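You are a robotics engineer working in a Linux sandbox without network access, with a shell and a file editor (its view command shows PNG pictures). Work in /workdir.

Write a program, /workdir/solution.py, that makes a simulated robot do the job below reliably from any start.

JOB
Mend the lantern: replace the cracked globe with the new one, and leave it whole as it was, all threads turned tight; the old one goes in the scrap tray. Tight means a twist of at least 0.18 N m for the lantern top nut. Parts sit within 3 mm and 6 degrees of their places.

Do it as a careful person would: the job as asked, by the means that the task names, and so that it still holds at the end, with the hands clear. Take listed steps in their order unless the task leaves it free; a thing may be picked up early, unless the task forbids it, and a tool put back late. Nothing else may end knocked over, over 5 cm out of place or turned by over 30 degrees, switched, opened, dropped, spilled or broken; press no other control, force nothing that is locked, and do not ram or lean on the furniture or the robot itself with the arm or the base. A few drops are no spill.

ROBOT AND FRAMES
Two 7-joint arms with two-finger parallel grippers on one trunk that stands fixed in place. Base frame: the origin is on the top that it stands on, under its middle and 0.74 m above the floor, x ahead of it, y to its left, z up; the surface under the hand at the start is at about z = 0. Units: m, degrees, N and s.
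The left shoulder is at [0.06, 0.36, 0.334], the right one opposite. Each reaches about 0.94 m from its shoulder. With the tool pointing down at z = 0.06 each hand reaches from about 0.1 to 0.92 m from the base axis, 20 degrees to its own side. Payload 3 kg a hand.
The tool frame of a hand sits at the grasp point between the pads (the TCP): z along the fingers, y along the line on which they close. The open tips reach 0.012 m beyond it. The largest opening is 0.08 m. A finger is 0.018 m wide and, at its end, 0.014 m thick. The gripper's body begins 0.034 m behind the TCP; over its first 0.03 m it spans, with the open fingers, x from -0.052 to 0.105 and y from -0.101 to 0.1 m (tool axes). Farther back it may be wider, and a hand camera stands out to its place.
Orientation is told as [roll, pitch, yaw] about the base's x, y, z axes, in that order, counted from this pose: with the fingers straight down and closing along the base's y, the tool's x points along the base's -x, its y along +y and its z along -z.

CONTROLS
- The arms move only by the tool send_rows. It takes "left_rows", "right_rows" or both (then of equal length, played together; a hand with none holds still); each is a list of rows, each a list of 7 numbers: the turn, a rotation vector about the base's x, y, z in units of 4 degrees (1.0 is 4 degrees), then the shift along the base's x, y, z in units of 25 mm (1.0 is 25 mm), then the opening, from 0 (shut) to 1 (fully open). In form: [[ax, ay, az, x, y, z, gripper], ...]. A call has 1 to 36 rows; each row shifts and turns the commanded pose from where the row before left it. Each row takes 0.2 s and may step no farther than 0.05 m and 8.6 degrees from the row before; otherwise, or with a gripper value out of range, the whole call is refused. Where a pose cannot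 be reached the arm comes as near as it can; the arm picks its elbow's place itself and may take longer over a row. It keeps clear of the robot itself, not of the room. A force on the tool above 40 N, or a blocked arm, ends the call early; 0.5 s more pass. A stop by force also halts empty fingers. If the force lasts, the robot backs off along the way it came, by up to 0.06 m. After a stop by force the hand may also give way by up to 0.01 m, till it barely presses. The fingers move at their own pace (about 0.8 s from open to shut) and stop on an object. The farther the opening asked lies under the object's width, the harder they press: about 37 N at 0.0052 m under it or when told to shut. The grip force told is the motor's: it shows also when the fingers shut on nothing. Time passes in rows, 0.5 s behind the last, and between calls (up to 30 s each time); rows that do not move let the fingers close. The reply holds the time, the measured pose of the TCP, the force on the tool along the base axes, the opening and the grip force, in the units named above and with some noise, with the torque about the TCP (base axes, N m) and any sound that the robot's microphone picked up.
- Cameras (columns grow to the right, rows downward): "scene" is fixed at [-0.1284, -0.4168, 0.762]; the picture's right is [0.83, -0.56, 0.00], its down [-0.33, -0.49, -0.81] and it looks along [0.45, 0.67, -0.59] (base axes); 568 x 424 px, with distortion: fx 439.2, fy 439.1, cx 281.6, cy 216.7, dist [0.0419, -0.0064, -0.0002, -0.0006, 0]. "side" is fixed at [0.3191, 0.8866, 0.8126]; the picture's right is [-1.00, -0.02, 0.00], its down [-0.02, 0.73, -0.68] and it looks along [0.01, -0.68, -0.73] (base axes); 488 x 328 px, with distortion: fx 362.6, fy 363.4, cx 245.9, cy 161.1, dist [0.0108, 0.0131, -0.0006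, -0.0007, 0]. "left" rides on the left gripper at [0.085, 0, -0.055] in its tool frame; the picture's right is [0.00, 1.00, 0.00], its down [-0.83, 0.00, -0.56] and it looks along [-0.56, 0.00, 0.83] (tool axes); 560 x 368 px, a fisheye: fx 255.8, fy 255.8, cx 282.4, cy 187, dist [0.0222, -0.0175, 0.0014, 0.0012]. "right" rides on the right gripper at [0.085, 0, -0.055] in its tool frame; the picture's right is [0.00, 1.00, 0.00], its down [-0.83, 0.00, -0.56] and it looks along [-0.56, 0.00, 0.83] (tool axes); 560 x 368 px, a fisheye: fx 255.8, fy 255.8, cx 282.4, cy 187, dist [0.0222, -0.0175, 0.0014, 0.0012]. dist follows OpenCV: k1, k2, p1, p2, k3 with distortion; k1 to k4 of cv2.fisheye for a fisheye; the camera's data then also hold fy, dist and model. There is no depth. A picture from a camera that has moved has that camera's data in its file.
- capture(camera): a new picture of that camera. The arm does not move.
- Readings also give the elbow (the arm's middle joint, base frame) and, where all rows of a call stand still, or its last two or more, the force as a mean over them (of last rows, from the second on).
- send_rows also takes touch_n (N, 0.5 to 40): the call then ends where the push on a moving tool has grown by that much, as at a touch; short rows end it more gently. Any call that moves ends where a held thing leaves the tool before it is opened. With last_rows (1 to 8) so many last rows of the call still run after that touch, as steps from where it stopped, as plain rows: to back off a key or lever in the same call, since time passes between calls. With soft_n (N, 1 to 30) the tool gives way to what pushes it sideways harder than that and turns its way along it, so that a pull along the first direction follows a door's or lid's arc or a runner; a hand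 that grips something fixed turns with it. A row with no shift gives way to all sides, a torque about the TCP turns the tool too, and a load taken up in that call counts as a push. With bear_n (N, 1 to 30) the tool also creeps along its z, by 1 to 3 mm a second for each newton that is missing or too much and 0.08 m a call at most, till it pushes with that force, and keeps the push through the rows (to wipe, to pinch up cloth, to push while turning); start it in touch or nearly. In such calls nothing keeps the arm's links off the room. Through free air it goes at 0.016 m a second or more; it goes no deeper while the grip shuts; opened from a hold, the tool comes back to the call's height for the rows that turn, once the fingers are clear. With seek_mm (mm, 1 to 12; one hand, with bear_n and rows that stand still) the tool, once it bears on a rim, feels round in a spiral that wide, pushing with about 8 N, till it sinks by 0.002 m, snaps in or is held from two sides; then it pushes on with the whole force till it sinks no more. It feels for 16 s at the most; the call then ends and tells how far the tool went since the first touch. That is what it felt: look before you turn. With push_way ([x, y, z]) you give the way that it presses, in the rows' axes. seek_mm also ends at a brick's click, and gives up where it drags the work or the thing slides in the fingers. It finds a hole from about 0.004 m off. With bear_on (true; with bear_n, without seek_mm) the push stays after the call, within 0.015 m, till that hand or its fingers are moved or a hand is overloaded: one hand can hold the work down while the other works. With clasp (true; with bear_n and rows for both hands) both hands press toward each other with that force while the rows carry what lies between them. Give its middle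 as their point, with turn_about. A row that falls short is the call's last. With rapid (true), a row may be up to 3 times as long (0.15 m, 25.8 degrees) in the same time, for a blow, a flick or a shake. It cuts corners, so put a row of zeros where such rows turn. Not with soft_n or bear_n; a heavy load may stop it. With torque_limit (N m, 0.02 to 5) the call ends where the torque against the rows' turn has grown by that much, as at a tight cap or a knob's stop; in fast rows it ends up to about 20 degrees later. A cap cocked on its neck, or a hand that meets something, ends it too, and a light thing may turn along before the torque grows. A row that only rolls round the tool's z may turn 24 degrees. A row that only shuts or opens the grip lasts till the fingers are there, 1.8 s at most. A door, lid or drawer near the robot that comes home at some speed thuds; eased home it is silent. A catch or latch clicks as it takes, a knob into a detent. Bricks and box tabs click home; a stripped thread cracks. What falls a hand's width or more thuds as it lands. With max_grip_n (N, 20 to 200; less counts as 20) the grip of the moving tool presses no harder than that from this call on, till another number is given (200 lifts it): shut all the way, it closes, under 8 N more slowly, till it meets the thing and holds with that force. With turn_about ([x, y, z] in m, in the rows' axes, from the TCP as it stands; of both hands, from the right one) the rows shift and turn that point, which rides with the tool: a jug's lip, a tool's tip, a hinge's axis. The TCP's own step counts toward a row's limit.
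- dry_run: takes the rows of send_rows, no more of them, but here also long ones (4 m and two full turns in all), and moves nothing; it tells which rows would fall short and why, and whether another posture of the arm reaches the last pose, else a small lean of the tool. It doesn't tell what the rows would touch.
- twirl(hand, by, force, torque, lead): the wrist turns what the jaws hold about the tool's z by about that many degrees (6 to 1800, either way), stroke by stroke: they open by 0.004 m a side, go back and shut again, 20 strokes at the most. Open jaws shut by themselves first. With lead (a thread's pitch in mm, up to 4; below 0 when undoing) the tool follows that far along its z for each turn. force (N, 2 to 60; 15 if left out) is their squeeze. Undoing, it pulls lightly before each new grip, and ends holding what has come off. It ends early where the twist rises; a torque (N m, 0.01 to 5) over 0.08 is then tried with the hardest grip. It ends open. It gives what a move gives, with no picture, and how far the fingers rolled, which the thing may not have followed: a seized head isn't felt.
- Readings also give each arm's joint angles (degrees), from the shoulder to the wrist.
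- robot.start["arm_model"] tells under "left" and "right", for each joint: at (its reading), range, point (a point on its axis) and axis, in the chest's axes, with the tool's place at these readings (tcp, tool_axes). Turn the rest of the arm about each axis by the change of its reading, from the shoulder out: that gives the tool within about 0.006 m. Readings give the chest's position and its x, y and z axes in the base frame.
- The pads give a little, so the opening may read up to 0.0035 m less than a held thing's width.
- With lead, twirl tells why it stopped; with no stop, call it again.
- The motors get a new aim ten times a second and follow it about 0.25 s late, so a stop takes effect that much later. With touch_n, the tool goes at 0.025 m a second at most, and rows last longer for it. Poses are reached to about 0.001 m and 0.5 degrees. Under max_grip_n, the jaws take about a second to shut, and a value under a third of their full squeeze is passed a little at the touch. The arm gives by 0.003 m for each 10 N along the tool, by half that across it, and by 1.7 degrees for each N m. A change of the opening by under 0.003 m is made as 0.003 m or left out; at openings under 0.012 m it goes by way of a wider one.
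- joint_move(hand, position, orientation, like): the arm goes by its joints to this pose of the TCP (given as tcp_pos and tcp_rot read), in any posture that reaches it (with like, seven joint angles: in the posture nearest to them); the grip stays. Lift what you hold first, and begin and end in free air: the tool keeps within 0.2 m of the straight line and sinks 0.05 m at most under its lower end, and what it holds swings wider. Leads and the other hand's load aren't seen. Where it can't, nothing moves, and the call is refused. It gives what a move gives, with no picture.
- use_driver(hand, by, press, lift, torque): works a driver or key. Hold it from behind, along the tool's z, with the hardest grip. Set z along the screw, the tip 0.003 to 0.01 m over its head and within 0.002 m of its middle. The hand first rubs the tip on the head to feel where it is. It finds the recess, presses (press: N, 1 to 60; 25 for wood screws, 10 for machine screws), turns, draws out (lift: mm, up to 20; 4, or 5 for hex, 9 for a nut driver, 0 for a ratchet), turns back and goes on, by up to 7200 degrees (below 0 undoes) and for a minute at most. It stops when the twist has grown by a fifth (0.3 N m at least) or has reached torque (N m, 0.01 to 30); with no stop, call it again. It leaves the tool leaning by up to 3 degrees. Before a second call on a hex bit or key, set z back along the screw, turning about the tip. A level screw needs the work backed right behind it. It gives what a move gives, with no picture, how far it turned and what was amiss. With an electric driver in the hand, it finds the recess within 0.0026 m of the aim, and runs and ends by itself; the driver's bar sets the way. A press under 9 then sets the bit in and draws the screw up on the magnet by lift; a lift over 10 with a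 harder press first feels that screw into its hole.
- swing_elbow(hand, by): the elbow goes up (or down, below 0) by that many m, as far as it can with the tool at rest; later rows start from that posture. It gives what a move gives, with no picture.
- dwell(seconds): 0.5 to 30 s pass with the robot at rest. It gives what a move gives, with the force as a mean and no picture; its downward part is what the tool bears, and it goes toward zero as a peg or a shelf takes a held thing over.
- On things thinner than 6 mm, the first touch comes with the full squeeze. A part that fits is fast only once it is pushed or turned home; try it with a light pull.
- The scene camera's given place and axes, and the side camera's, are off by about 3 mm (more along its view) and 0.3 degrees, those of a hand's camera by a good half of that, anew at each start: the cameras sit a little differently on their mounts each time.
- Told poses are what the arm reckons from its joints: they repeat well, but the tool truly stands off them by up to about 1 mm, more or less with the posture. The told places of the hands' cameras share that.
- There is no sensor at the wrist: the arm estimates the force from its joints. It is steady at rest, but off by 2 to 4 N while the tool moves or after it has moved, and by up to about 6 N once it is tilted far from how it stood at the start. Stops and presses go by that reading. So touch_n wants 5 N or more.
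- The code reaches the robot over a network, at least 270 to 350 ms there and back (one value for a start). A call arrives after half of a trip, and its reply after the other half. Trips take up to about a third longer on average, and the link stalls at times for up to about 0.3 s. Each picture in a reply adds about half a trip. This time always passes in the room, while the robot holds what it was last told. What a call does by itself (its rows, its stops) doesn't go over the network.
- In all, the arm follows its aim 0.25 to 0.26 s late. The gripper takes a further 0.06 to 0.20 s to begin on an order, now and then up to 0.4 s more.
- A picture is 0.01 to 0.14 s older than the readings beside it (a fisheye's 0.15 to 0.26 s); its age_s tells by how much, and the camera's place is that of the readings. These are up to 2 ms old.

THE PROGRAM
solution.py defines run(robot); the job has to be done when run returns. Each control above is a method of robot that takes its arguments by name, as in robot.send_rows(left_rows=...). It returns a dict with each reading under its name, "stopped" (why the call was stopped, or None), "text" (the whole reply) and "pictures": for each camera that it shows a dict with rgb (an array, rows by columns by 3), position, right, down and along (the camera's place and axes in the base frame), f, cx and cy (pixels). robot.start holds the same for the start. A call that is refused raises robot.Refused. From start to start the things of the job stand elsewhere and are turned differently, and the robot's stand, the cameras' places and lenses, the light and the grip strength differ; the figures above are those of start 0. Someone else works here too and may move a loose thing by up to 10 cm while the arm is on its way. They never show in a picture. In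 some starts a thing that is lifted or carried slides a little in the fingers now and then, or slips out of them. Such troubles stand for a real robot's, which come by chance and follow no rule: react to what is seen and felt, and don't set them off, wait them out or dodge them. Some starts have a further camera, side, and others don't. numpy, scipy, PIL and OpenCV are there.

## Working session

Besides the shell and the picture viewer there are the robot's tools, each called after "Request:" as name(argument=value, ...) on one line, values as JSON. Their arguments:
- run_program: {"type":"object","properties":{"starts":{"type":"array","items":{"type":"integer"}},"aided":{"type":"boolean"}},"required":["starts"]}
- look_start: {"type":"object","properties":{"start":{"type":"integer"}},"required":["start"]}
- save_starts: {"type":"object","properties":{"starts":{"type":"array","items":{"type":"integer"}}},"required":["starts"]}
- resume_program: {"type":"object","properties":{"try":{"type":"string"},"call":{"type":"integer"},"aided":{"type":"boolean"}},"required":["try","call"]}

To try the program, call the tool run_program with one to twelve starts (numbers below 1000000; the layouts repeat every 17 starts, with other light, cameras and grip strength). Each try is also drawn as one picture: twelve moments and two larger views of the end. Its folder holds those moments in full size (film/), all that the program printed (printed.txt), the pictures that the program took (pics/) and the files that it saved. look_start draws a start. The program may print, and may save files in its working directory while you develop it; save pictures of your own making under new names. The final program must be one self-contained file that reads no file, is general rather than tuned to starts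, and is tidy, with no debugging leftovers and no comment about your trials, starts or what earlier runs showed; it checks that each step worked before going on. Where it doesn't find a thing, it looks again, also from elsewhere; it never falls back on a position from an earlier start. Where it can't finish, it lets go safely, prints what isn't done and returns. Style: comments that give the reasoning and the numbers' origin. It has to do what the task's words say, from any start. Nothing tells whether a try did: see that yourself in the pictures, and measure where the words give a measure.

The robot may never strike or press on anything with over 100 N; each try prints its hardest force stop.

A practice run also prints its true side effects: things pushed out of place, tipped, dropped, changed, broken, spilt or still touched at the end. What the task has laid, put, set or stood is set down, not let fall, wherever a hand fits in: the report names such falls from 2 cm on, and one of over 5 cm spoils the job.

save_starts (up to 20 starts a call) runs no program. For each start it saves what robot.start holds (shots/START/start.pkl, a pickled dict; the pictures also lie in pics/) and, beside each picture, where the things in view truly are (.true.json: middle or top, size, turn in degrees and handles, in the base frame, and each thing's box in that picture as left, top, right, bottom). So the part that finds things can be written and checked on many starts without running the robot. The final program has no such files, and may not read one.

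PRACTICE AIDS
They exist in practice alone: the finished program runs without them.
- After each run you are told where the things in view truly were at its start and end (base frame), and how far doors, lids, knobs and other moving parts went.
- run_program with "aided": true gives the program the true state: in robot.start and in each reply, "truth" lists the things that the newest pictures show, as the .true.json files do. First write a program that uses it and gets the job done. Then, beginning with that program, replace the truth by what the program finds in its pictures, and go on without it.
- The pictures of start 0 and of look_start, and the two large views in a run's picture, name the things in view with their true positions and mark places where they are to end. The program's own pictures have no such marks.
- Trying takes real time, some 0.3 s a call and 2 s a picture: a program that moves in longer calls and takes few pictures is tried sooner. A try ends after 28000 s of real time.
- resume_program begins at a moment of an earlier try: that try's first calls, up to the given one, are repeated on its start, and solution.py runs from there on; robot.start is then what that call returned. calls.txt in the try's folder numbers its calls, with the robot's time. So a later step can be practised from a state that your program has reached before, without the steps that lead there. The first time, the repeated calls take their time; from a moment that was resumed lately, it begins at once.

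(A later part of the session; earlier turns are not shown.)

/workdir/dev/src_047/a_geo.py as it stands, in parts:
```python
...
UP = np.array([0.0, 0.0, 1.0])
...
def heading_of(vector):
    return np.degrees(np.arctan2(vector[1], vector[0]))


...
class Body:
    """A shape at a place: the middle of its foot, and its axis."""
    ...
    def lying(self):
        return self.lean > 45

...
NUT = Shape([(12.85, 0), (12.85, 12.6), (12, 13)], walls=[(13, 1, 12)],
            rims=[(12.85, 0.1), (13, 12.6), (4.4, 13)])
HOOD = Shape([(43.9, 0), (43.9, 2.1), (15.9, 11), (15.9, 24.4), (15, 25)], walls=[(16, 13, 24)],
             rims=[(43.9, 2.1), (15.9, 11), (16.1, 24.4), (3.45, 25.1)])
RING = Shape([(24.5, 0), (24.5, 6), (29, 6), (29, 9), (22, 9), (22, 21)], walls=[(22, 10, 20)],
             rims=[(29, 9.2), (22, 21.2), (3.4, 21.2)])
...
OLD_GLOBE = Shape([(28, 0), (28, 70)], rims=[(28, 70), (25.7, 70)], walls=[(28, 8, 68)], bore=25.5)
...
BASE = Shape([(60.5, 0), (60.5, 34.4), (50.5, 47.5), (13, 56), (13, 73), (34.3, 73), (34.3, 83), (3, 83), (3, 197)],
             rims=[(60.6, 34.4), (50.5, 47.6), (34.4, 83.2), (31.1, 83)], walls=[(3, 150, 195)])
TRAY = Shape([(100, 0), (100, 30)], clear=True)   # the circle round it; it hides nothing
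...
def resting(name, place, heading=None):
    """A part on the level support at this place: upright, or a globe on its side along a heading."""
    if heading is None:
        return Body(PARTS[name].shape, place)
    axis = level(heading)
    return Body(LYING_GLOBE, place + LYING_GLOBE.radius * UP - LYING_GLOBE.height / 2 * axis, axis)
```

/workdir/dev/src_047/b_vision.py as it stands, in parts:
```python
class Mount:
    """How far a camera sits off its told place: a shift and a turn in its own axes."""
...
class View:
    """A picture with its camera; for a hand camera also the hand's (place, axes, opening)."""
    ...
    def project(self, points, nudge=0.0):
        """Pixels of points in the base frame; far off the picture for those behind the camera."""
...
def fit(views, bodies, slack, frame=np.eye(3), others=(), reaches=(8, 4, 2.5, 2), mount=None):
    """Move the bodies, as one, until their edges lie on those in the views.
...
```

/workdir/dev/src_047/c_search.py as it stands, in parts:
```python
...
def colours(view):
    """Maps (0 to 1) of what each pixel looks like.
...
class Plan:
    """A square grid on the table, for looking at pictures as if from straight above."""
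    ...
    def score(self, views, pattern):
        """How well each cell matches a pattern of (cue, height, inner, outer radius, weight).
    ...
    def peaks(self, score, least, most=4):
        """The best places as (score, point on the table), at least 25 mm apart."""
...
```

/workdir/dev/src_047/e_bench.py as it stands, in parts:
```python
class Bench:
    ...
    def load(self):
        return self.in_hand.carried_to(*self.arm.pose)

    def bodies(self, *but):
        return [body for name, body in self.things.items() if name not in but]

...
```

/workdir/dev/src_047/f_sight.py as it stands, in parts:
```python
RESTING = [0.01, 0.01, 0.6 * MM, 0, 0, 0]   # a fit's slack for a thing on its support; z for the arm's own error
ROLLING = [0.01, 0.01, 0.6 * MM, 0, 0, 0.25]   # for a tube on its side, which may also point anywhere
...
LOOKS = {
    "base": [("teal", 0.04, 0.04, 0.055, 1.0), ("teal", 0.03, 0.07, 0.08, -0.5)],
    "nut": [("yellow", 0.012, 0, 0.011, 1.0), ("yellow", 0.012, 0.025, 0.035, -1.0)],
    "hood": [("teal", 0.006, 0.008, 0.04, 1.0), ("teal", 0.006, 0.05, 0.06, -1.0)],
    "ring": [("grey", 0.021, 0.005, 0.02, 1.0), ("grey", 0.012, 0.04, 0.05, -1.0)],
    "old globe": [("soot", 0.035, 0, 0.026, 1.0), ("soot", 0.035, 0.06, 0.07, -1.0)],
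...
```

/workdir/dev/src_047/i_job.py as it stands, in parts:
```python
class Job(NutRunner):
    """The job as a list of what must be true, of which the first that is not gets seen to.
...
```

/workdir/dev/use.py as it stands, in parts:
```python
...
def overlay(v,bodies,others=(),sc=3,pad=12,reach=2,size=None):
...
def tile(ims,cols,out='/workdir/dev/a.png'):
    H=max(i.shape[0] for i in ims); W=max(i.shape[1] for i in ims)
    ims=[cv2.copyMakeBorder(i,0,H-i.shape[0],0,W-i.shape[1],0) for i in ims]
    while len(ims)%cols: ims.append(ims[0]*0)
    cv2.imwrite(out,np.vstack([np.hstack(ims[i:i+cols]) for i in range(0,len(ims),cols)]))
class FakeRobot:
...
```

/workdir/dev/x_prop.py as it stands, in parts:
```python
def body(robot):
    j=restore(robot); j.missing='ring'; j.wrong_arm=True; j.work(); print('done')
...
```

```bash
cd /workdir; cat src/h_nut.py; cat dev/build.sh dev/use.py dev/t21.py dev/t26.py; ls dev; ls runs/048_start1049/pics/*.png | xargs -n1 basename | tr '\n' ' '
```

```text
PITCH = MM
TIGHT = 0.18          # N m, as the task asks
PRESS = 20            # N; the lantern is so light that without a press it would turn with the nut
TURNING_GRIP = 18.5 * MM   # the TCP over the nut's foot: the pads may slide 5 mm before they meet the hood


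class NutRunner(Handler):
    """Undoing and tightening the nut, in strokes of the wrist that press the lantern onto the table."""

    def __init__(self, robot):
        super().__init__(robot)
        self.tight = False

    def sweep(self):
        """The ends of the widest range of headings in which the hand is free to turn the nut."""
        place, headings = self.seat_of("nut") + PARTS["nut"].grip * UP, self.arm.headings(self.lantern)
        free = [self.rate((place, tool_axes(heading)), 0.04, 0.04, ["base", *self.stack]) > 0 for heading in headings]
        labels, count = ndimage.label(free)
        widest = max((headings[labels == label] for label in range(1, count + 1)), key=len, default=[])
        if len(widest) < 7:
            raise NoWay("the hand has no room to turn the nut")
        return widest[0], widest[-1]

    def sight_nut(self, heading):
        """Look at the nut from just over it; gives how far it stands over its seat, to about 1 mm."""
        self.arm.asked = 0.042
        self.untwist()
        if not self.go(self.seat_of("nut") + 0.06 * UP, tool_axes(heading)):
            raise NoWay("the hand cannot get over the nut")
        return self.sight_on_lantern("nut", self.look())

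    def grip_nut(self, height, force):
        """Close on the rod's axis, with the TCP so high over the nut's foot."""
        self.close_on("nut", np.r_[self.lantern[:2], self.things["nut"].foot[2] + height], force)

    def release_nut(self):
        self.check(self.arm.bear(0))
        self.arm.grip(0.042)
        self.rise(0.04)

    def stroke(self, degrees):
        """One long turn of the running nut. With its upper arm upright the arm may press harder
        than reckoned; what it overshoots by, beyond the reading's 4 N of error, is first taken off."""
        self.check(self.arm.bear(PRESS))
        excess = np.clip(self.arm.reading("force")[2] - PRESS - 4, 0, PRESS / 2)
        if excess:
            self.check(self.arm.bear(PRESS - excess))
        self.check(self.arm.bear(PRESS - excess, degrees, PITCH * degrees / 360))

    def ease(self, degrees, force):
        """Turn by a few degrees under the press. Where the nut resists, the pads slip round it and
        so slide down, which takes the press away; then the grip is first taken anew."""
        arm = self.arm
        if arm.tcp[2] < self.things["nut"].foot[2] + TURNING_GRIP - 2.5 * MM:
            self.check(arm.bear(0))
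            arm.grip(0.032)
            self.grip_nut(TURNING_GRIP, force)
            self.check(arm.bear(PRESS))
        self.check(arm.bear(PRESS, degrees))

    def break_loose(self):
        """The pads may slip by 30 degrees before they bite, and the thread binds over 30 more."""
        self.grip_nut(TURNING_GRIP, 200)
        self.check(self.arm.bear(PRESS))
        for _ in range(12):
            self.ease(7, 200)
        self.release_nut()

    def nut_is_free(self):
        """Lift the nut a little and see whether the lantern stays behind; if not, set both back."""
        lift, names = 6 * MM, self.lantern_parts()
        self.rise(lift, step=2 * MM)
        found = best_fit([self.look()], [self.things[name] for name in names], ON_ROD, [0 * UP, lift * UP],
                         others=self.bodies(*names), reaches=(6, 3, 2))
        if found.sure(0.45) and found.body.foot[2] - self.lantern[2] < lift / 2:
            return True
        self.rise(-lift, step=2 * MM)
        self.release_nut()
        return False

    def take_nut_off(self):
        """Undo what is left of the thread and a turn more; after that, half a turn at a
        time. More would be no better: a nut that is turned on and on over the thread's end binds."""
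        first, last = self.sweep()
        self.tight = False
        left = THREAD_LENGTH - max(self.sight_nut(first), 0)
        if left > THREAD_LENGTH - 2 * MM:
            self.break_loose()
            self.sight_nut(first)
        for degrees in (360 * (left / PITCH + 1) if left > MM else 0, 180, 180, 180):
            strokes = int(np.ceil(degrees / (last - first)))
            for _ in range(strokes):
                self.grip_nut(TURNING_GRIP, 200)
                self.stroke(degrees / strokes)
                self.release_nut()
                self.sight_nut(first)
            self.grip_nut(PARTS["nut"].grip, 200)
            if self.nut_is_free():
                self.things["nut"] = Body(NUT, self.arm.tcp - PARTS["nut"].grip * UP)
                return self.take_up("nut")
            self.sight_nut(first)
        raise Unfinished("the nut does not come off")

    def turn_home(self, degrees, force):
        """Turn the nut on in small steps; gives the twist that it stood at its stop, or None.

        Each reading errs by some 0.08 N m, so one alone proves nothing. The stop is met when readings
        in a row exceed the asked twist by 0.2 N m in all; with a free nut they seldom come to half of that."""
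        self.check(self.arm.bear(PRESS))
        twists = []
        for _ in range(int(degrees / 7)):
            self.ease(-7, force)
            twists.append(self.arm.torque)
            excess = sum(twists) - TIGHT * len(twists)
            if excess > 0.2:
                return np.mean(twists)
            if excess < 0:
                twists = []
        return None

    def tighten(self):
        """Run the nut down, in long strokes while it is over 2 mm from its seat, until two strokes in a
        row have met its stop. A limit of 38 N gives a squeeze of some 35, with which the pads slip at the
        stop just before the lantern does; a much weaker one would slip on and on, and roll the nut out of
        the jaws. Only if nine turns have not done, the hardest one is used."""
        (first, last), stops = self.sweep(), []
        for turns in np.arange(0, 12, (last - first) / 360):
            height, force = self.sight_nut(last), 38 if turns < 9 else 200
            if len(stops) == 2:
                break
            self.grip_nut(TURNING_GRIP, force)
            if height > 2 * MM and not stops:
                self.stroke(first - last)
            else:
                twist = self.turn_home(last - first, force)
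                stops = stops + [twist] if twist else []
            self.release_nut()
        self.tight = len(stops) == 2 and height < 2.5 * MM
        if not self.tight:
            self.askew = True
            raise Unfinished("the nut does not run down to its seat")
        print(f"The nut is tight: it stood a twist of {stops[0]:.2f} and then of {stops[1]:.2f} N m.")
#!/bin/bash
# build.sh            -> final solution ; build.sh x.py -> sources + proxy + experiment
cd /workdir; first=1; : > solution.py
for f in src/[a-y]_*.py; do [ $first = 1 ] || printf '\n\n' >> solution.py; first=0; cat $f >> solution.py; done
if [ -n "$1" ]; then printf '\n\n' >> solution.py; cat dev/proxy.py dev/trace.py >> solution.py; for x in "$@"; do cat dev/$x >> solution.py; done; fi
python3 -m py_compile solution.py
import glob,pickle,os
_src=''.join(open(f).read()+'\n\n' for f in sorted(glob.glob('/workdir/src/[a-y]_*.py')))
exec(compile(_src,'src','exec'),globals())
np.set_printoptions(precision=2,suppress=True,linewidth=200)
def rpy2R(rpy): return Rotation.from_euler('xyz',rpy,degrees=True).as_matrix()@FINGERS_DOWN
def ldv(f,mount=None,h='right'):
    d=pickle.load(open(f,'rb')); s=d['state']
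    hand=(np.array(s[h+'_tcp_pos']),rpy2R(s[h+'_tcp_rot']),s[h+'_grip_width']) if h+'_tcp_pos' in s else None
    v=View(d['pic'],mount,hand); v.truth=d['truth']; return v
def overlay(v,bodies,others=(),sc=3,pad=12,reach=2,size=None):
    px=[];fo=[]
    for b in bodies:
        p,w,k=outline_points(v,b,[*bodies,*others])
        if len(p): px.append(v.project(p)); f,a,c=find_edges(v,p,w,k,reach); fo.append((np.linalg.norm(f-px[-1],axis=1)<0.8)&(c>6))
    if not px: return cv2.resize(v.rgb[:,:,::-1].astype(np.uint8),(size or 400,size or 400))
    px=np.concatenate(px); ok=np.concatenate(fo); lo=np.maximum(px.min(0)-pad,0).astype(int); hi=(px.max(0)+pad).astype(int)
    im=v.rgb[lo[1]:hi[1],lo[0]:hi[0],::-1].astype(np.uint8)
    if size: sc=size/max(im.shape[:2])
    im=cv2.resize(im,None,fx=sc,fy=sc,interpolation=cv2.INTER_CUBIC)
    for p,o in zip(px,ok): cv2.circle(im,tuple(np.round(((p-lo+0.5)*sc-0.5)*16).astype(int)),20,(0,255,0) if o else (0,0,255),-1,cv2.LINE_AA,4)
    return im
def tile(ims,cols,out='/workdir/dev/a.png'):
    H=max(i.shape[0] for i in ims); W=max(i.shape[1] for i in ims)
    ims=[cv2.copyMakeBorder(i,0,H-i.shape[0],0,W-i.shape[1],0) for i in ims]
    while len(ims)%cols: ims.append(ims[0]*0)
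    cv2.imwrite(out,np.vstack([np.hstack(ims[i:i+cols]) for i in range(0,len(ims),cols)]))
class FakeRobot:
    def __init__(s,start): s.start=start
def replay(run,start,upto=10**9,side='right'):
    """A Job with the room carved from a run's pictures."""
    st=pickle.load(open(f'/workdir/shots/{start%17}/start.pkl','rb')); j=Job(FakeRobot(st))
    for p in st['pictures'].values():
        if p.get('model')!='fisheye': j.room.carve(View(p))
    for f in sorted(glob.glob(f'/workdir/runs/{run}/v*.pkl')):
        if int(f[-8:-4])>upto: break
        d=pickle.load(open(f,'rb')); s=d['state']; h=min(('left','right'),key=lambda h:np.linalg.norm(np.array(s[h+'_tcp_pos'])-d['pic']['position']))
        j.room.carve(ldv(f,None,h)); j.arm.readings.update(s)
    j.arm.aim=j.arm.pose
    for n,k,sh in(('base','gas lantern base',BASE),('new globe','new globe',NEW_GLOBE),('tray','scrap tray',TRAY)):
        t=d['truth'][k]; j.things[n]=Body(sh,np.array(t['centre'])*[1,1,0]); j.room.forget(j.things[n].foot,sh.radius+0.025)
    return j
def show_room(j):
    j.room.gap(np.zeros((1,3))); H=((j.room.gaps<0)*j.room.points[...,2]).max(2)
    return cv2.resize(cv2.applyColorMap((H/0.28*255).astype(np.uint8)[::-1,::-1],cv2.COLORMAP_JET),None,fx=5,fy=5,interpolation=0)
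exec(open('/workdir/dev/use.py').read())
import re,ast
def state(run,start,upto):
    j=replay(run,start,upto); n=0
    for l in open(f'/workdir/runs/{run}/log.txt'):
        if l[:1].isdigit(): n=int(l.split()[0])
        if n>upto: break
        if l.startswith('STEP'): last=l
    m=re.match(r"STEP (\S+) (\w+) held (.*?) stack (\[.*?\]) trouble (.*?) (\{.*)",last)
    if m[2]!=j.arm.side: j.arm,j.other=j.other,j.arm
    j.stack=ast.literal_eval(m[4]); j.things={n:Body({'base':BASE,'tray':TRAY}.get(n) or PARTS[n].shape,np.array(f)*MM) for n,f in ast.literal_eval(m[6]).items()}
    j.arm.aim=j.arm.pose
    return j
def why(j,pose,rise,opening,ignore):
    joints=[None]; mg=99
    poses=[(pose[0]+s*rise*UP,pose[1]) for s in (0,0.4,1)]
    for p,a in poses:
        q,r=j.arm.inverse(p,a,joints[-1]); joints.append(q); mg=min(mg,r)
    return '%d/%d'%(mg,1e3*j.clearance(poses,joints[1:],opening,ignore))
def who(j,pose,rise,opening,ignore):
    joints=[None]; mg=99; poses=[(pose[0]+s*rise*UP,pose[1]) for s in (0,0.4,1)]
    for p,a in poses:
        q,r=j.arm.inverse(p,a,joints[-1]); joints.append(q); mg=min(mg,r)
    hand=hand_spheres(opening); S=np.vstack([np.column_stack([p+hand[:,:3]@a.T,hand[:,3]]) for p,a in poses]+[j.arm.link_spheres(q) for q in joints[1:]])
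    m,r=S[:,:3],S[:,3]; o=j.other.link_spheres(j.other.joints,whole=True)
    G={'room':j.room.gap(m),'other':(np.linalg.norm(m[:,None]-o[:,:3],axis=-1)-o[:,3]-0.02).min(1),'table':np.where(r>0.0125,m[:,2],1)}
    G.update({n:b.gap(m) for n,b in j.things.items() if n not in ignore}); out=[]
    for n,g in G.items():
        g=g-r; i=g.argmin()
        if g[i]<0.012: out.append('%s %d @%s'%(n,g[i]*1e3,(hand[i%len(hand)]*1e3).round().astype(int).tolist() if i<3*len(hand) else 'link'))
    return 'q%d '%mg+'; '.join(out)
if __name__=='__main__':
    j=state('028_start61',61,547); print(np.degrees(j.arm.limits).T, np.degrees(j.other.limits).T)
    for sl in (0,15): print(sl,[why(j,p,0.05,0.058,['hood']) for p in j.grips('hood',[sl])])
    a=show_room(j)
    j=state('028_start52',52,519)
    for sl in (-25,-15,0,15,30,45,50): print(sl,[why(j,p,0.05,0.07,['ring']) for p in j.grips('ring',[sl])])
    b=show_room(j)
    j=state('028_start56',56,480); c=show_room(j)
    tile([a,b,c],3)
exec(open('/workdir/dev/t21.py').read().split("if __name__")[0])
import sys,time
KEY={'nut':'lantern top nut','hood':'lantern hood','ring':None,'new globe':'new globe','old globe':None,'base':'gas lantern base'}
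def side(f):
    d=pickle.load(open(f,'rb')); s=d['state']; return min(('left','right'),key=lambda h:np.linalg.norm(np.array(s[h+'_tcp_pos'])-d['pic']['position']))
def one(run):
    L=open(f'/workdir/runs/{run}/log.txt').read().split('\n'); F=pickle.load(open(f'/workdir/runs/{run}/fits.pkl','rb')); out=[]
    n=0; cur=None; name=None; jobs=[]
    for l in L:
        if l[:1].isdigit():
            n=int(l.split()[0])
            if cur is not None and ' capture ' in l: cur[2].append(n)
        if l.startswith('STEP'):
            m=re.search(r"Unfinished\('the (.*?) (is not where|slipped)",l)
            if m: name=m[1]
            cur=None
            if l.split()[1]=='search': cur=[name,n,[],l]; jobs.append(cur)
    for name,n,vs,l in [x for x in jobs if x[2]]:
        m=re.match(r"STEP (\S+) (\w+) held (.*?) stack (\[.*?\]) trouble (.*?) (\{.*)",l)
        j=Job(FakeRobot(pickle.load(open('/workdir/shots/0/start.pkl','rb'))))
        j.stack=ast.literal_eval(m[4]); j.things={k:Body({'base':BASE,'tray':TRAY}.get(k) or PARTS[k].shape,np.array(f)*MM) for k,f in ast.literal_eval(m[6]).items()}
        mt=Mount(); mt.error=[f for f in F if f['views'] and f['views'][0]==vs[0]][0]['mount']
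        V=[ldv(f'/workdir/runs/{run}/v{k:04d}.pkl',mt,m[2]) for k in vs[:4]]; t=time.time()
        last=j.things[name].middle; ok=j.spot(name,V,Plan(last,0.2)); T=V[-1].truth
        key=[k for k in T if {'old globe':'cracked','base':'base'}.get(name,name) in k and (name!='new globe' or 'new' in k)][0]
        out.append('%s %d %s was %s -> %s %s true %s %.0fs'%(run,n,name,(last[:2]*1e3).round(),ok,str((j.things[name].middle*1e3).round())+' UPT'*(j.things[name].shape is UPTURNED_RING)+' lean %d'%j.things[name].lean,str(T[key]['centre'])+' tilt %d'%T[key]['tilt'],time.time()-t))
    return '\n'.join(out)
if __name__=='__main__':
    from multiprocessing import Pool
    runs=[r.split('/')[-2] for r in sorted(glob.glob('/workdir/runs/%s_start*/fits.pkl'%sys.argv[1]))]
    with Pool(2) as p: print(*[x for x in p.map(one,runs) if x],sep='\n')
a.png
armmodel.py
b.png
build.sh
c.png
cam.py
data.py
e1.py
e10.py
e11.py
e12.py
e13.py
e14.py
e15.py
e16.py
e2.py
e3.py
e4.py
e5.py
e6.py
e7.py
e8.py
e8x.py
e9.py
f_job_old.py
final_039.py
final_042.py
final_043.py
final_047.py
full.py
kin.py
lib0.py
lint.py
logs.py
lying.pkl
m1.png
m2.png
mkres.py
mont.py
moves.py
nutlog.py
proxy.py
sh.sh
short.py
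src_020
src_026
src_028
src_031
src_034
src_037
src_039
src_042
src_043
src_045
src_047
src_old
st.py
steps.py
strokes.pkl
strokes2.pkl
t1.py
t10.py
t11.py
t12.py
t13.py
t14.py
t15.py
t16.py
t17.py
t18.py
t19.py
t2.py
t20.py
t21.py
t22.py
t23.py
t24.py
t25.py
t26.py
t27.py
t28.py
t29.py
t3.py
t30.py
t31.py
t32.py
t33.py
t34.py
t4.py
t40.py
t41.py
t42.py
t43.py
t44.py
t45.py
t46.py
t47.py
t48.py
t49.py
t5.py
t50.py
t51.py
t52.py
t53.py
t54.py
t55.py
t56.pkl
t56.py
t57.py
t58.py
t59.py
t6.py
t60.py
t61.py
t62.py
t63.py
t64.py
t7.py
t8.py
t9.py
trace.py
use.py
x_prop.py
x_state.py
x_tq.py
x_turn.py
000_left.png 000_right.png 000_scene.png 000_side.png 005_left.png 014_right.png 019_right.png 024_right.png 029_right.png 038_right.png 045_right.png 053_right.png 061_right.png 066_right.png 070_right.png 076_right.png 085_right.png 090_right.png 095_right.png 099_right.png 108_right.png 115_right.png 120_right.png 128_right.png 133_right.png 142_right.png 169_right.png 187_right.png 204_right.png 232_right.png 249_right.png 276_right.png 302_right.png 328_right.png 346_right.png 372_right.png 377_right.png 378_right.png 393_right.png 398_right.png 404_right.png 408_right.png 422_right.png 427_right.png 433_right.png 437_right.png 451_right.png 456_right.png 463_right.png 468_right.png 479_right.png 484_right.png 489_right.png 494_right.png 501_right.png 505_right.png 511_right.png 516_right.png 527_right.png 532_right.png 538_right.png 548_right.png 552_right.png 557_right.png 561_right.png 568_right.png 572_right.png 576_right.png 580_right.png 584_right.png 589_right.png 595_right.png 609_left.png 617_left.png 634_right.png 638_right.png 643_right.png 647_right.png 654_right.png 658_right.png 662_right.png 666_right.png 670_right.png 674_right.png 681_right.png 694_left.png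 700_left.png 717_right.png 721_right.png 725_right.png 729_right.png 736_right.png 740_right.png 745_right.png 749_right.png 753_right.png 757_right.png 763_right.png 777_left.png 784_left.png 
```

```bash
cd /workdir; cat runs/048_start1049/pics/538_right.json; echo; python3 - <<'E'
import cv2,numpy as np
ims=[cv2.imread(f'runs/048_start1049/pics/{n}_right.png') for n in (527,532,538,548,552,557,561,568,572)]
for i,n in zip(ims,(527,532,538,548,552,557,561,568,572)): cv2.putText(i,str(n),(5,20),0,0.7,(0,255,255),2)
cv2.imwrite('dev/a.png',np.vstack([np.hstack(ims[i:i+3]) for i in (0,3,6)]))
E
sed -n 525,565p runs/048_start1049/calls.txt | cut -c1-200
```

```text
{"position": [0.3286, 0.0038, 0.1785], "right": [-0.3971, -0.9177, -0.0049], "down": [-0.8916, 0.3871, -0.235], "along": [0.2176, -0.0889, -0.972], "f": 255.8, "cx": 282.4, "cy": 187.0, "fy": 255.8, "dist": [0.0222, -0.0175, 0.0014, 0.0012], "model": "fisheye", "age_s": 0.207}
525 812.9 s capture
526 813.4 s dry_run
527 813.7 s dry_run
528 818.1 s send_rows
529 818.4 s capture
530 818.9 s dry_run
531 819.3 s dry_run
532 822.0 s send_rows
533 822.3 s capture
534 828.4 s dry_run
535 828.7 s dry_run
536 831.9 s send_rows
537 832.4 s capture
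538 838.6 s dry_run
539 839.1 s dry_run
540 844.3 s send_rows
541 844.8 s dry_run
542 846.2 s send_rows
543 846.5 s capture
544 852.6 s dry_run
545 854.6 s send_rows
546 854.9 s dry_run
547 859.3 s send_rows
548 864.3 s joint_move
549 868.7 s joint_move
550 869.1 s dry_run
551 869.4 s dry_run
552 873.4 s send_rows
553 874.9 s swing_elbow
554 875.2 s dry_run
555 877.0 s send_rows
556 877.4 s capture
557 877.9 s dry_run
558 879.0 s swing_elbow
559 879.4 s dry_run
560 883.4 s send_rows
561 884.7 s swing_elbow
562 885.1 s dry_run
563 886.4 s send_rows
564 886.7 s capture
565 887.9 s send_rows
```

View /workdir/dev/a.png

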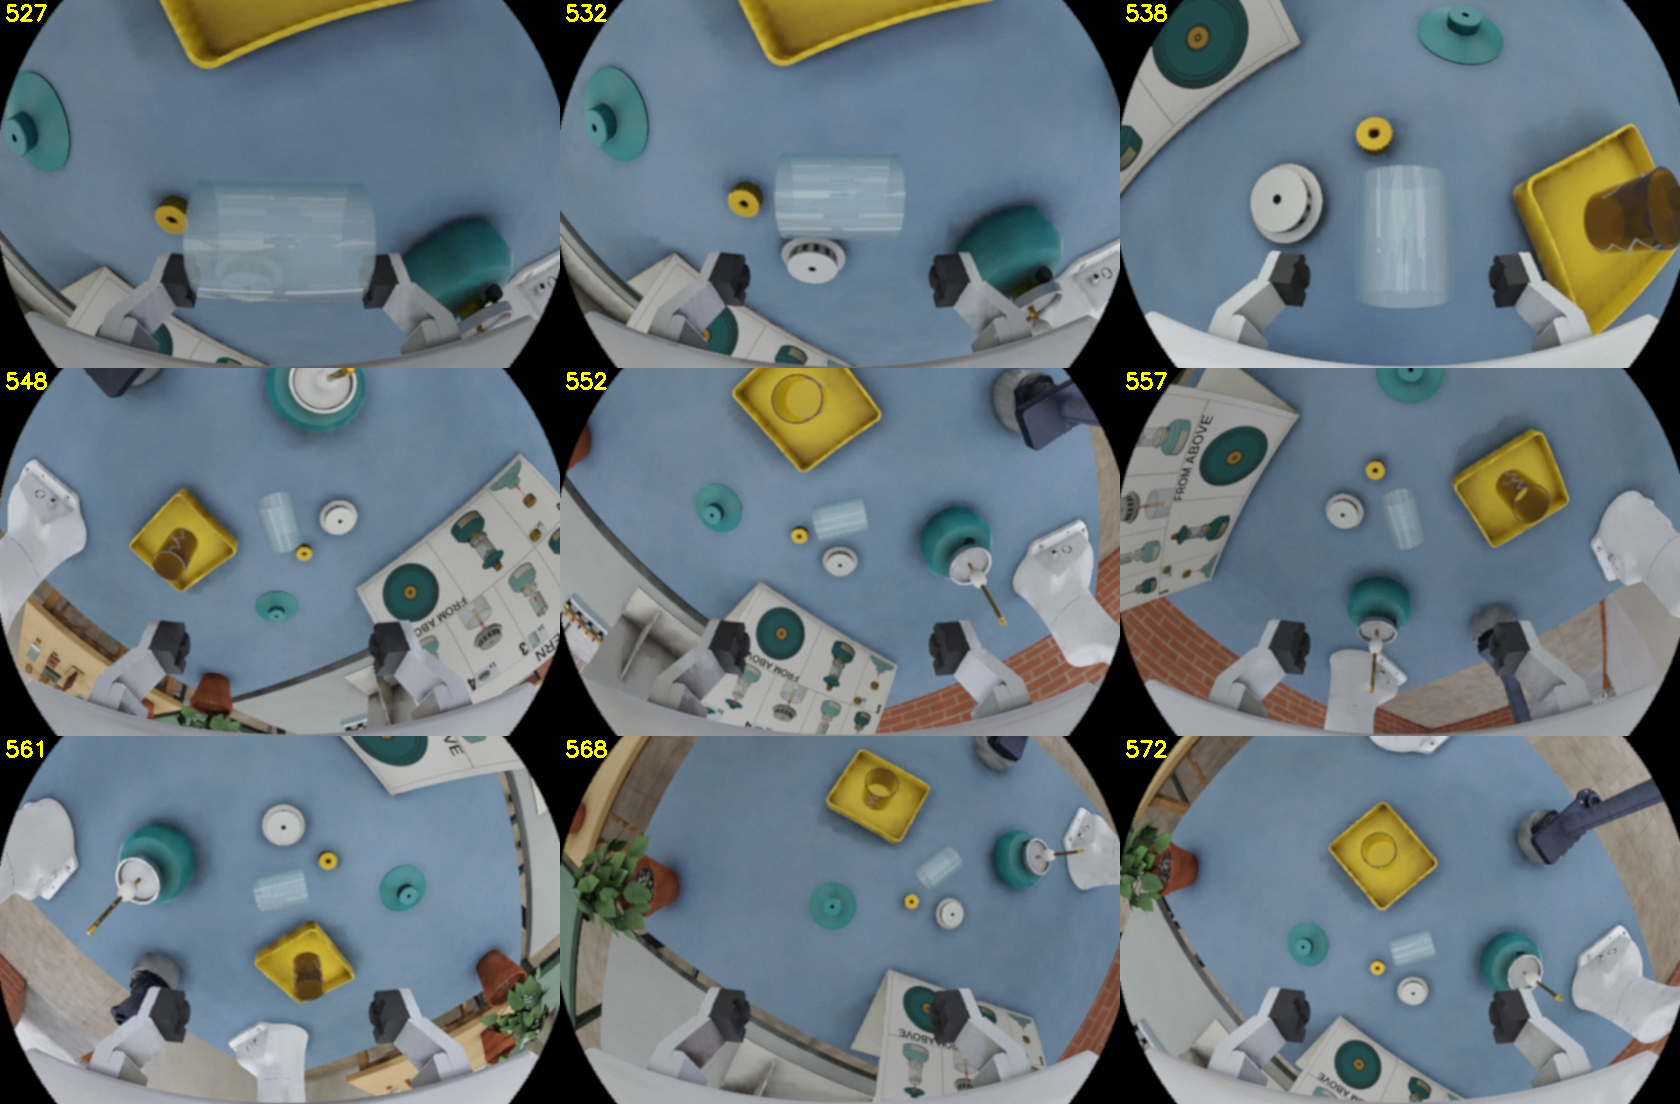

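```bash
cd /workdir; cat > dev/t70.py <<'E'
exec(open('/workdir/dev/use.py').read())
import json
from PIL import Image
CAM=np.column_stack([[0,1,0],[-0.83,0,-0.56],[-0.56,0,0.83]]); CAM=Rotation.from_matrix(CAM).as_matrix()
def ldp(run,n,mount=None,opening=0.08):
    f=glob.glob(f'/workdir/runs/{run}/pics/{n:03d}_[lr]*.png')[0]
    p=json.load(open(f[:-3]+'json')); p['rgb']=np.array(Image.open(f).convert('RGB'))
    v=View(p,mount); ax=v.told_axes@CAM.T; v.hand=(v.told_place-ax@[0.085,0,-0.055],ax,opening); return v
def nums(run): return sorted(int(os.path.basename(f).split('_')[0]) for f in glob.glob(f'/workdir/runs/{run}/pics/*_[lr]*.png'))
if __name__=='__main__':
    run='048_start1049'; mt=Mount()
    for n in nums(run)[:22]: v=ldp(run,n); print(n,(v.hand[0]*1e3).round(),end='; ')
E
python3 dev/t70.py
```

```text
0 [471. 487. 401.]; 0 [471. 487. 401.]; 5 [466. 469. 420.]; 14 [ 502. -103.  381.]; 19 [317. -51. 380.]; 24 [342. 172. 380.]; 29 [ 461. -358.  381.]; 38 [196. 138. 291.]; 45 [196. 138. 246.]; 53 [196. 138. 250.]; 61 [195. 138. 241.]; 66 [195. 138. 240.]; 70 [195. 138. 240.]; 76 [195. 138. 251.]; 85 [429. 228. 305.]; 90 [442. 115. 306.]; 95 [554. 128. 306.]; 99 [542. 240. 305.]; 108 [ 503. -102.  381.]; 115 [431. 227. 305.]; 120 [443. 114. 306.]; 128 [555. 126. 306.]; 
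```

```bash
cd /workdir; cat > dev/t71.py <<'E'
exec(open('/workdir/dev/t70.py').read().split("if __name__")[0])
run='048_start1049'; mt=Mount()
j=Job(FakeRobot(pickle.load(open('/workdir/shots/12/start.pkl','rb'))))
foot=np.array([0.1955,0.138,0]); B=[Body(BASE,foot),Body(RING,foot+0.141*UP),Body(HOOD,foot+0.162*UP)]
V=[ldp(run,n,mt) for n in (38,45,53,61,66,70,76)]
f=fit(V,B,RESTING,others=[Body(OLD_GLOBE,foot+0.077*UP),Body(NUT,foot+0.187*UP)],reaches=(12,8,4,2.5,2,2),mount=mt); print(f.share,mt.error*1e3)
pickle.dump(mt.error,open('/workdir/dev/m1049.pkl','wb'))
j.stack=[]; j.things={'base':Body(BASE,[0.21,0.148,0]),'tray':Body(TRAY,[0.27,-0.16,0]),'ring':Body(RING,[0.39,0.068,0]),'nut':Body(NUT,[0.41,-0.011,0]),'hood':Body(HOOD,[0.49,-0.131,0]),'old globe':Body(OLD_GLOBE,[0.271,-0.163,0.004])}
others=j.bodies()
V=[ldp(run,n,mt) for n in (548,552,557,561)]
plan=Plan([0.334,0],0.2)
sc=plan.score(V,LOOKS['lying globe']); print(plan.peaks(sc,0.0))
ims=[]
for h in range(-40,0,4):
    f=fit(V,[resting('new globe',np.array([0.334,-0.001,0]),h)],ROLLING,others=others,reaches=(8,4,2.5,2)); print(h,f.share,f.count,f.weight,f.body.middle*1e3,heading_of(f.body.axis))
b=f.body
for v in V: ims.append(overlay(v,[b],others,size=400))
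for v in V: c=colours(v); ims.append(cv2.resize(np.dstack([c['glass']]*3)*255,(400,263)).astype(np.uint8))
for n in (532,538):
    v=ldp(run,n,mt); ims.append(overlay(v,[b],others,size=400))
    f=fit([v],[b],ROLLING,others=others,reaches=(6,3,2)); print(n,f.share,f.count,f.body.middle*1e3,heading_of(f.body.axis)); ims.append(overlay(v,[f.body],others,size=400))
tile(ims,4)
for v in V:
    logs=np.log(cv2.GaussianBlur(v.rgb,(0,0),1.0)+4); 
    for P in (b.middle+0.02*UP, b.middle*[1,1,0]+[-0.06,-0.02,0]):
        u,w=v.project(P).astype(int); l=logs[w-4:w+5,u-4:u+5].mean((0,1)); print('%.3f %.3f %.3f'%(l[0]-l[1],l[2]-l[1],l[1]),end=' | ')
    print()
E
python3 dev/t71.py
```

```text
0.7888300040766408 [ 1.45  0.96 -0.19  3.84  1.6  -1.19]
[(np.float64(0.9880963563919067), array([0.33, 0.  , 0.  ])), (np.float64(0.7011359930038452), array([ 0.36, -0.01,  0.  ])), (np.float64(0.6860339045524597), array([0.31, 0.01, 0.  ])), (np.float64(0.4991108775138855), array([0.36, 0.01, 0.  ]))]
-40 0.3096774193548387 310 -1.5902931358917816 [334.35   0.07  27.02] -34.402905774723976
-36 0.3096774193548387 310 -1.5902931358917816 [334.52   0.52  26.92] -33.44358351457952
-32 0.39285714285714285 308 -0.12535663410560227 [332.98  -2.55  27.42] -26.215561020979592
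-28 0.45689655172413796 348 1.061391409489417 [332.26  -4.27  27.66] -24.202728969563243
-24 0.4540229885057471 348 1.0077857827475267 [332.27  -4.25  27.69] -24.151606000970883
-20 0.4511494252873563 348 0.9541801560056367 [332.3   -4.2   27.73] -24.10915509494813
-16 0.5449275362318841 345 2.6919095102908273 [334.3    0.43  26.81] -23.529065213105618
-12 0.5391304347826087 345 2.584233129879194 [334.27   0.38  26.78] -23.443119266738837
-8 0.24709302325581395 344 -2.836001935250431 [334.62   0.5   27.06] -13.553780522444686
-4 0.23546511627906977 344 -3.0516674816573075 [334.32   1.56  27.57] -4.106640054799154
532 0.2328767123287671 146 [333.71   2.88  27.18] -6.989734787260797
538 0.14375 160 [333.68   2.65  27.43] -7.340666214845179
-0.118 0.049 5.175 | -0.175 0.145 4.916 | 
-0.115 0.052 5.155 | -0.172 0.143 4.935 | 
-0.121 0.051 5.052 | -0.185 0.148 4.798 | 
-0.138 0.064 5.169 | -0.163 0.116 5.006 | 
```

View /workdir/dev/a.png

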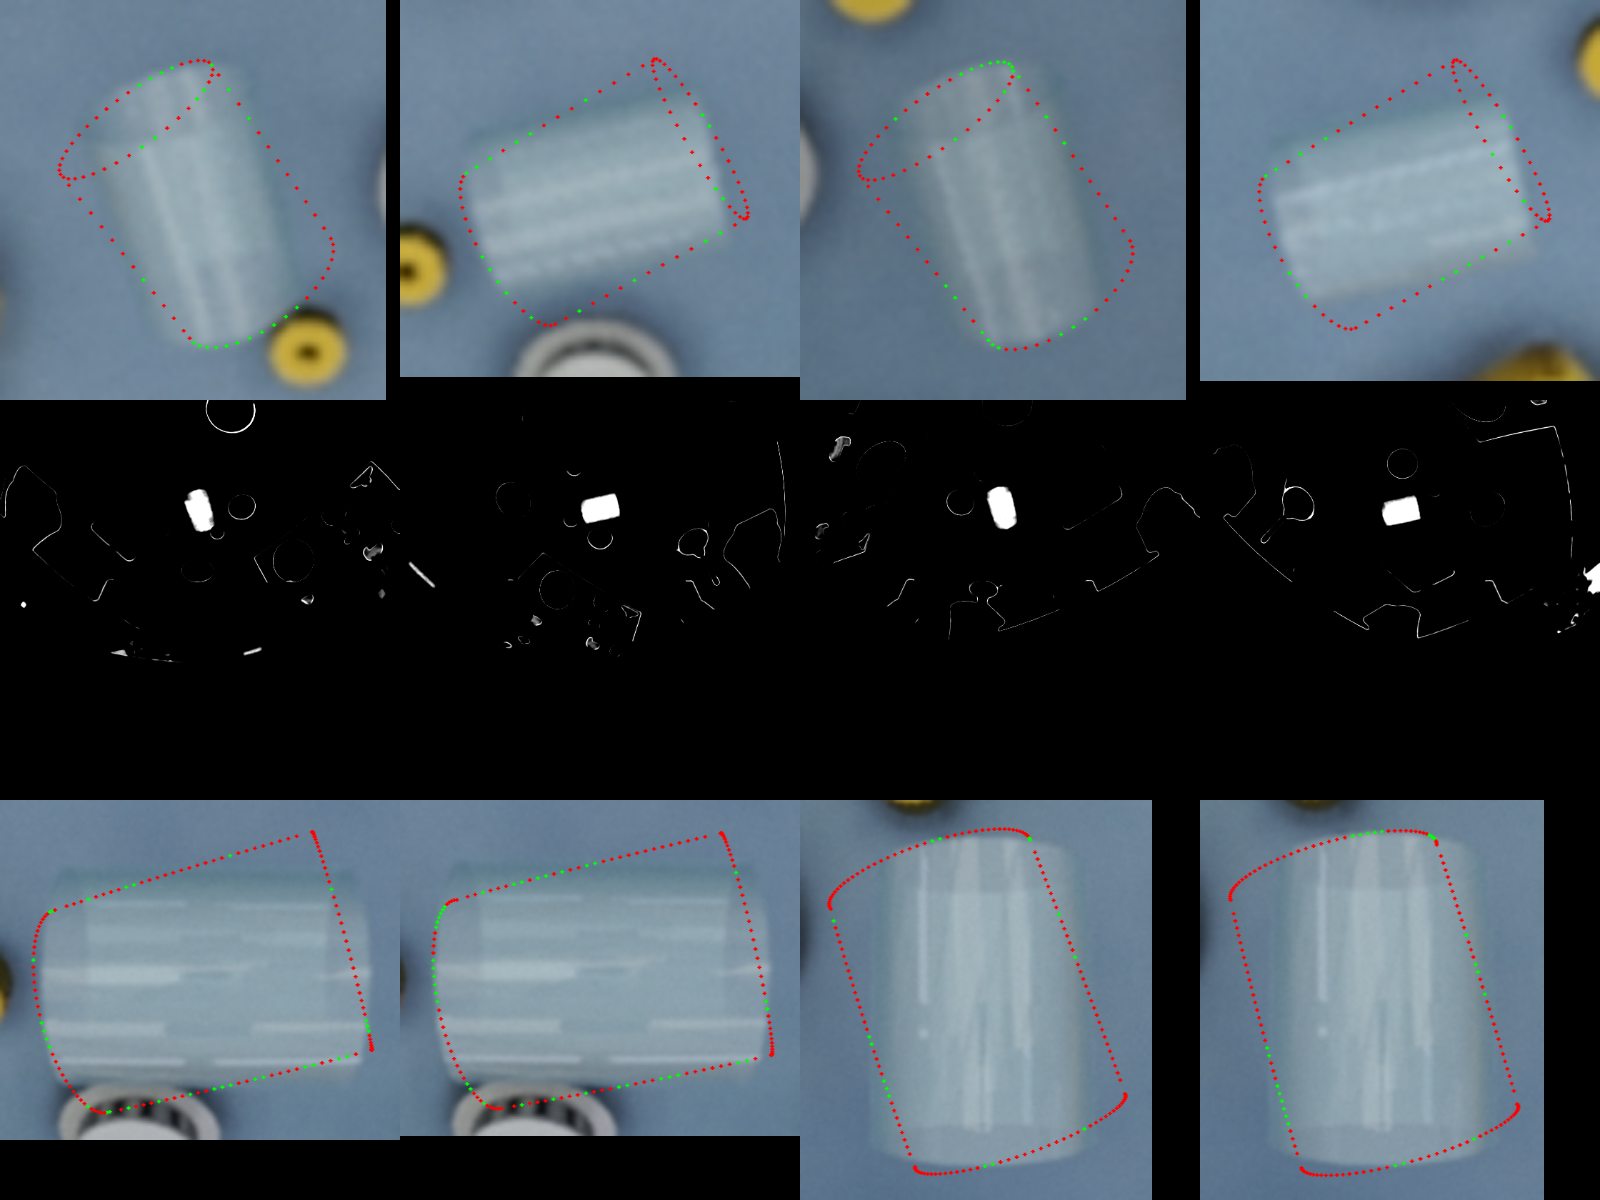

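```bash
cd /workdir; grep -l lying.pkl dev/*.py; python3 - <<'E'
import pickle
d=pickle.load(open('dev/lying.pkl','rb')); print(type(d),len(d)); print(d[0] if isinstance(d,list) else list(d.items())[0])
E
cat dev/proxy.py dev/trace.py dev/full.py; nproc; free -g; df -h /workdir | tail -1
```

```text
dev/t25.py
<class 'list'> 11
('028_start46', 390, array([-0.00051393, -0.00063207, -0.00225847,  0.00581025,  0.0039514 ,
       -0.00223988]), array([0.47951693, 0.13961543, 0.02882665]), array([0.17947287, 0.98376292, 0.        ]), np.float64(0.9931506849315068))
# ---- development only: records calls, pictures and truth ----
import pickle as _pk, time as _time
class Proxy:
    def __init__(s,r):
        s._r=r; s.start=r.start; s.Refused=r.Refused; s.truth={}; s.n=0; s.last=dict(r.start); s.f=open('log.txt','w'); s.tag=''; s._note(r.start); s.fresh={}
    def _note(s,rep):
        s.last.update({k:v for k,v in rep.items() if k.startswith(('left_','right_')) or k=='t'})
        s.fresh={th['name']:th for th in (rep.get('truth') or []) if 'centre' in th}
        s.truth.update(s.fresh)
    def log(s,*a): print(*a,file=s.f,flush=True)
    def __getattr__(s,name):
        def f(**k):
            s.n+=1
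            try: rep=getattr(s._r,name)(**k)
            except Exception as e: s.log(s.n,name,'EXC',repr(e)); raise
            s._note(rep); l=s.last
            h=k.get('hand') or k.get('camera') or ('left' if 'left_rows' in k else 'right')
            opts={a:b for a,b in k.items() if not a.endswith('_rows') and a not in('hand','like','position','orientation')}
            extra=' | '.join(x for x in rep['text'].split('\n') if not x.startswith(('left_','right_','chest','t:')) and 'joints allow' not in x and 'stops so far' not in x)
            if name=='capture':
                _pk.dump(dict(pic=rep['pictures'][h],state={a:b for a,b in l.items() if a not in('pictures','arm_model','truth')},truth=dict(s.truth),fresh=s.fresh),open(f'v{s.n:04d}.pkl','wb'))
                s.log(s.n,'capture',h,{n.split()[-1] if 'globe' not in n else n[:3]:(*[round(x*1e3) for x in t['centre']],int(t['yaw']),t['tilt']) for n,t in s.fresh.items() if n not in('leaflet','potted parsley')})
            elif name=='dry_run': s.log(s.n,'dry',extra[:200])
            else: s.log(s.n,f"t{l['t']}",name,h[0],len(k.get(h+'_rows',[])),opts or '',l[h+'_tcp_pos'],l[h+'_tcp_rot'],'F',l[h+'_force'],'Mz',l[h+'_moment'][2],'w',l[h+'_grip_width'],l[h+'_grip_force'],'q',[round(x) for x in l[h+'_joint angles']],extra[:260])
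            return rep
        return f
np.set_printoptions(precision=2,suppress=True,linewidth=200)
_fit=fit; _R=[None]
def fit(views,bodies,slack,*a,**k):
    f=_fit(views,bodies,slack,*a,**k); nm={id(v):n for n,v in globals().items() if isinstance(v,Shape)}
    if _R[0]: _R[0].log('   fit',[nm.get(id(b.shape)) for b in bodies],'dof',int(np.count_nonzero(slack)),'share %.2f'%f.share,f.count,'at',f.body.foot*1e3,'d',(f.body.foot-bodies[0].foot)*1e3,'tilt',np.degrees(f.body.axis[:2]),'sd',f.spread[:3]*1e3)
    if _R[0]: _F.append(dict(views=[getattr(v,'n',None) for v in views],shapes=[nm.get(id(b.shape)) for b in f.bodies],poses=[(b.foot,b.axis) for b in f.bodies],slack=list(slack),share=f.share,mount=views[0].mount.error.copy(),others=[(nm.get(id(b.shape)),b.foot,b.axis) for b in k.get('others',())]))
    return f
_F=[]
_look=Arm.look
def _lk(s):
    v=_look(s); v.n=_R[0].n; return v
Arm.look=_lk
import traceback as _tb
def traced(robot,body):
    r=Proxy(robot); _R[0]=r
    try: body(r)
    except Exception as e: r.log(_tb.format_exc()); print('EXC',repr(e)[:300])
    _pk.dump(_F,open('fits.pkl','wb'))
_run=run
_next=Job.next_step
def _ns(s):
    st=_next(s); r=_R[0]
    r.log('STEP',getattr(st,'__name__',None),s.arm.side,'held',s.held,'stack',s.stack,'trouble',repr(s.trouble),{n:np.round(b.foot*1e3,1).tolist() for n,b in s.things.items()})
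    return st
Job.next_step=_ns
_lower=Job.lower
def _lw(s,foot):
    h=_lower(s,foot); _R[0].log('LOWER',s.held,'%.1f'%(h*1e3),'in_hand',s.in_hand.foot*1e3); return h
Job.lower=_lw
_sn=Job.sight_nut
def _snn(s,h):
    x=_sn(s,h); T=_R[0].truth
    _R[0].log('NUT %.2f'%(x*1e3),*(['true %.1f'%(T['lantern top nut']['centre'][2]*1e3-193.5),'yaw nut %d hood %d base %d'%(T['lantern top nut']['yaw'],T['lantern hood']['yaw'],T['gas lantern base']['yaw']),T['gas lantern base']['centre'][:2]] if 'lantern top nut' in T and 'gas lantern base' in T else [])); return x
Job.sight_nut=_snn
def run(robot):
    traced(robot,_run)
2
               total        used        free      shared  buff/cache   available
Mem:               3           0           3           0           0           3
Swap:              0           0           0
/dev/vda        252G   14G   68G  17% /
```

```bash
cd /workdir; for f in $(grep -l lying.pkl dev/*.py); do echo "## $f"; cat $f; done | head -120; python3 - <<'E'
import pickle
d=pickle.load(open('/workdir/runs/044_start1032/v0563.pkl','rb')); print(d['truth']['new globe'])
E
```

```text
## dev/t25.py
exec(open('/workdir/dev/use.py').read())
import time
rng=np.random.default_rng(0)
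cases=[]
for run in ('028_start46','027_start29'):
    F=pickle.load(open(f'/workdir/runs/{run}/fits.pkl','rb')); seen=set()
    for f in F:
        if f['shapes']==['LYING_GLOBE'] and len(f['views'])==1 and f['slack'][5]>0 and f['views'][0] not in seen:
            n=f['views'][0]; seen.add(n); m=Mount(); m.error=f['mount']
            d=pickle.load(open(f'/workdir/runs/{run}/v{n:04d}.pkl','rb')); s=d['state']; h=min(('left','right'),key=lambda h:np.linalg.norm(np.array(s[h+'_tcp_pos'])-d['pic']['position']))
            v=ldv(f'/workdir/runs/{run}/v{n:04d}.pkl',m,h); oth=[Body(globals()[s],a,b) for s,a,b in f['others']]
            b=Body(LYING_GLOBE,*f['poses'][0]); b=resting('new globe',b.middle*[1,1,0],heading_of(b.axis))
            best=max((fit([v],[resting('new globe',b.sole+[x,y,0],heading_of(b.axis)+a)],ROLLING,others=oth,reaches=(4,3,2,2)) for x in np.arange(-8,9,4)*MM for y in np.arange(-8,9,4)*MM for a in(-4,0,4)),key=lambda f:f.share)
            cases.append((run,n,v,oth,best))
pickle.dump([(r,n,v.mount.error,b.body.foot,b.body.axis,b.share) for r,n,v,o,b in cases],open('/workdir/dev/lying.pkl','wb'))
def A(v,b,o): return best_fit([v],[b],ROLLING,AROUND,others=o,reaches=(12,6,3,2))
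def B(v,b,o):
    s=max((scan([v],resting('new globe',b.sole,heading_of(b.axis)+a),o) for a in (-6,-3,0,3,6)),key=lambda x:x[0])[1]
    return best_fit([v],[s],ROLLING,[0*UP]+[2*MM*level(h) for h in(0,90,180,270)],others=o,reaches=(6,3,2))
def C(v,b,o): return best_fit([v],[b],ROLLING,AROUND+[9*MM*level(h) for h in range(0,360,45)],others=o,reaches=(12,6,3,2))
def D(v,b,o):
    s=scan([v],b,o)[1]
    return best_fit([v],[b],ROLLING,[s.foot-b.foot+x for x in AROUND]+AROUND,others=o,reaches=(12,6,3,2))
for nm,fn in(('A',A),('B',B),('C',C),('D',D)):
    rng=np.random.default_rng(0); t=time.time(); out=[]
    for run,n,v,oth,best in cases:
        ok=0
        for k in range(8):
            b=resting('new globe',best.body.middle*[1,1,0]+np.r_[rng.normal(0,4*MM,2),0],heading_of(best.body.axis)+rng.normal(0,3))
            f=fn(v,b,oth); ok+=f.sure() and np.linalg.norm(f.body.middle-best.body.middle)<1.5*MM
        out.append(ok)
    print(nm,out,sum(out),'%.1f s'%((time.time()-t)/8/len(cases)))
{'name': 'new globe', 'centre': [0.321, -0.017, 0.028], 'size': [0.056, 0.056, 0.07], 'yaw': -97.0, 'tilt': 90, 'foot_top_z': [-0.002, 0.058]}
```

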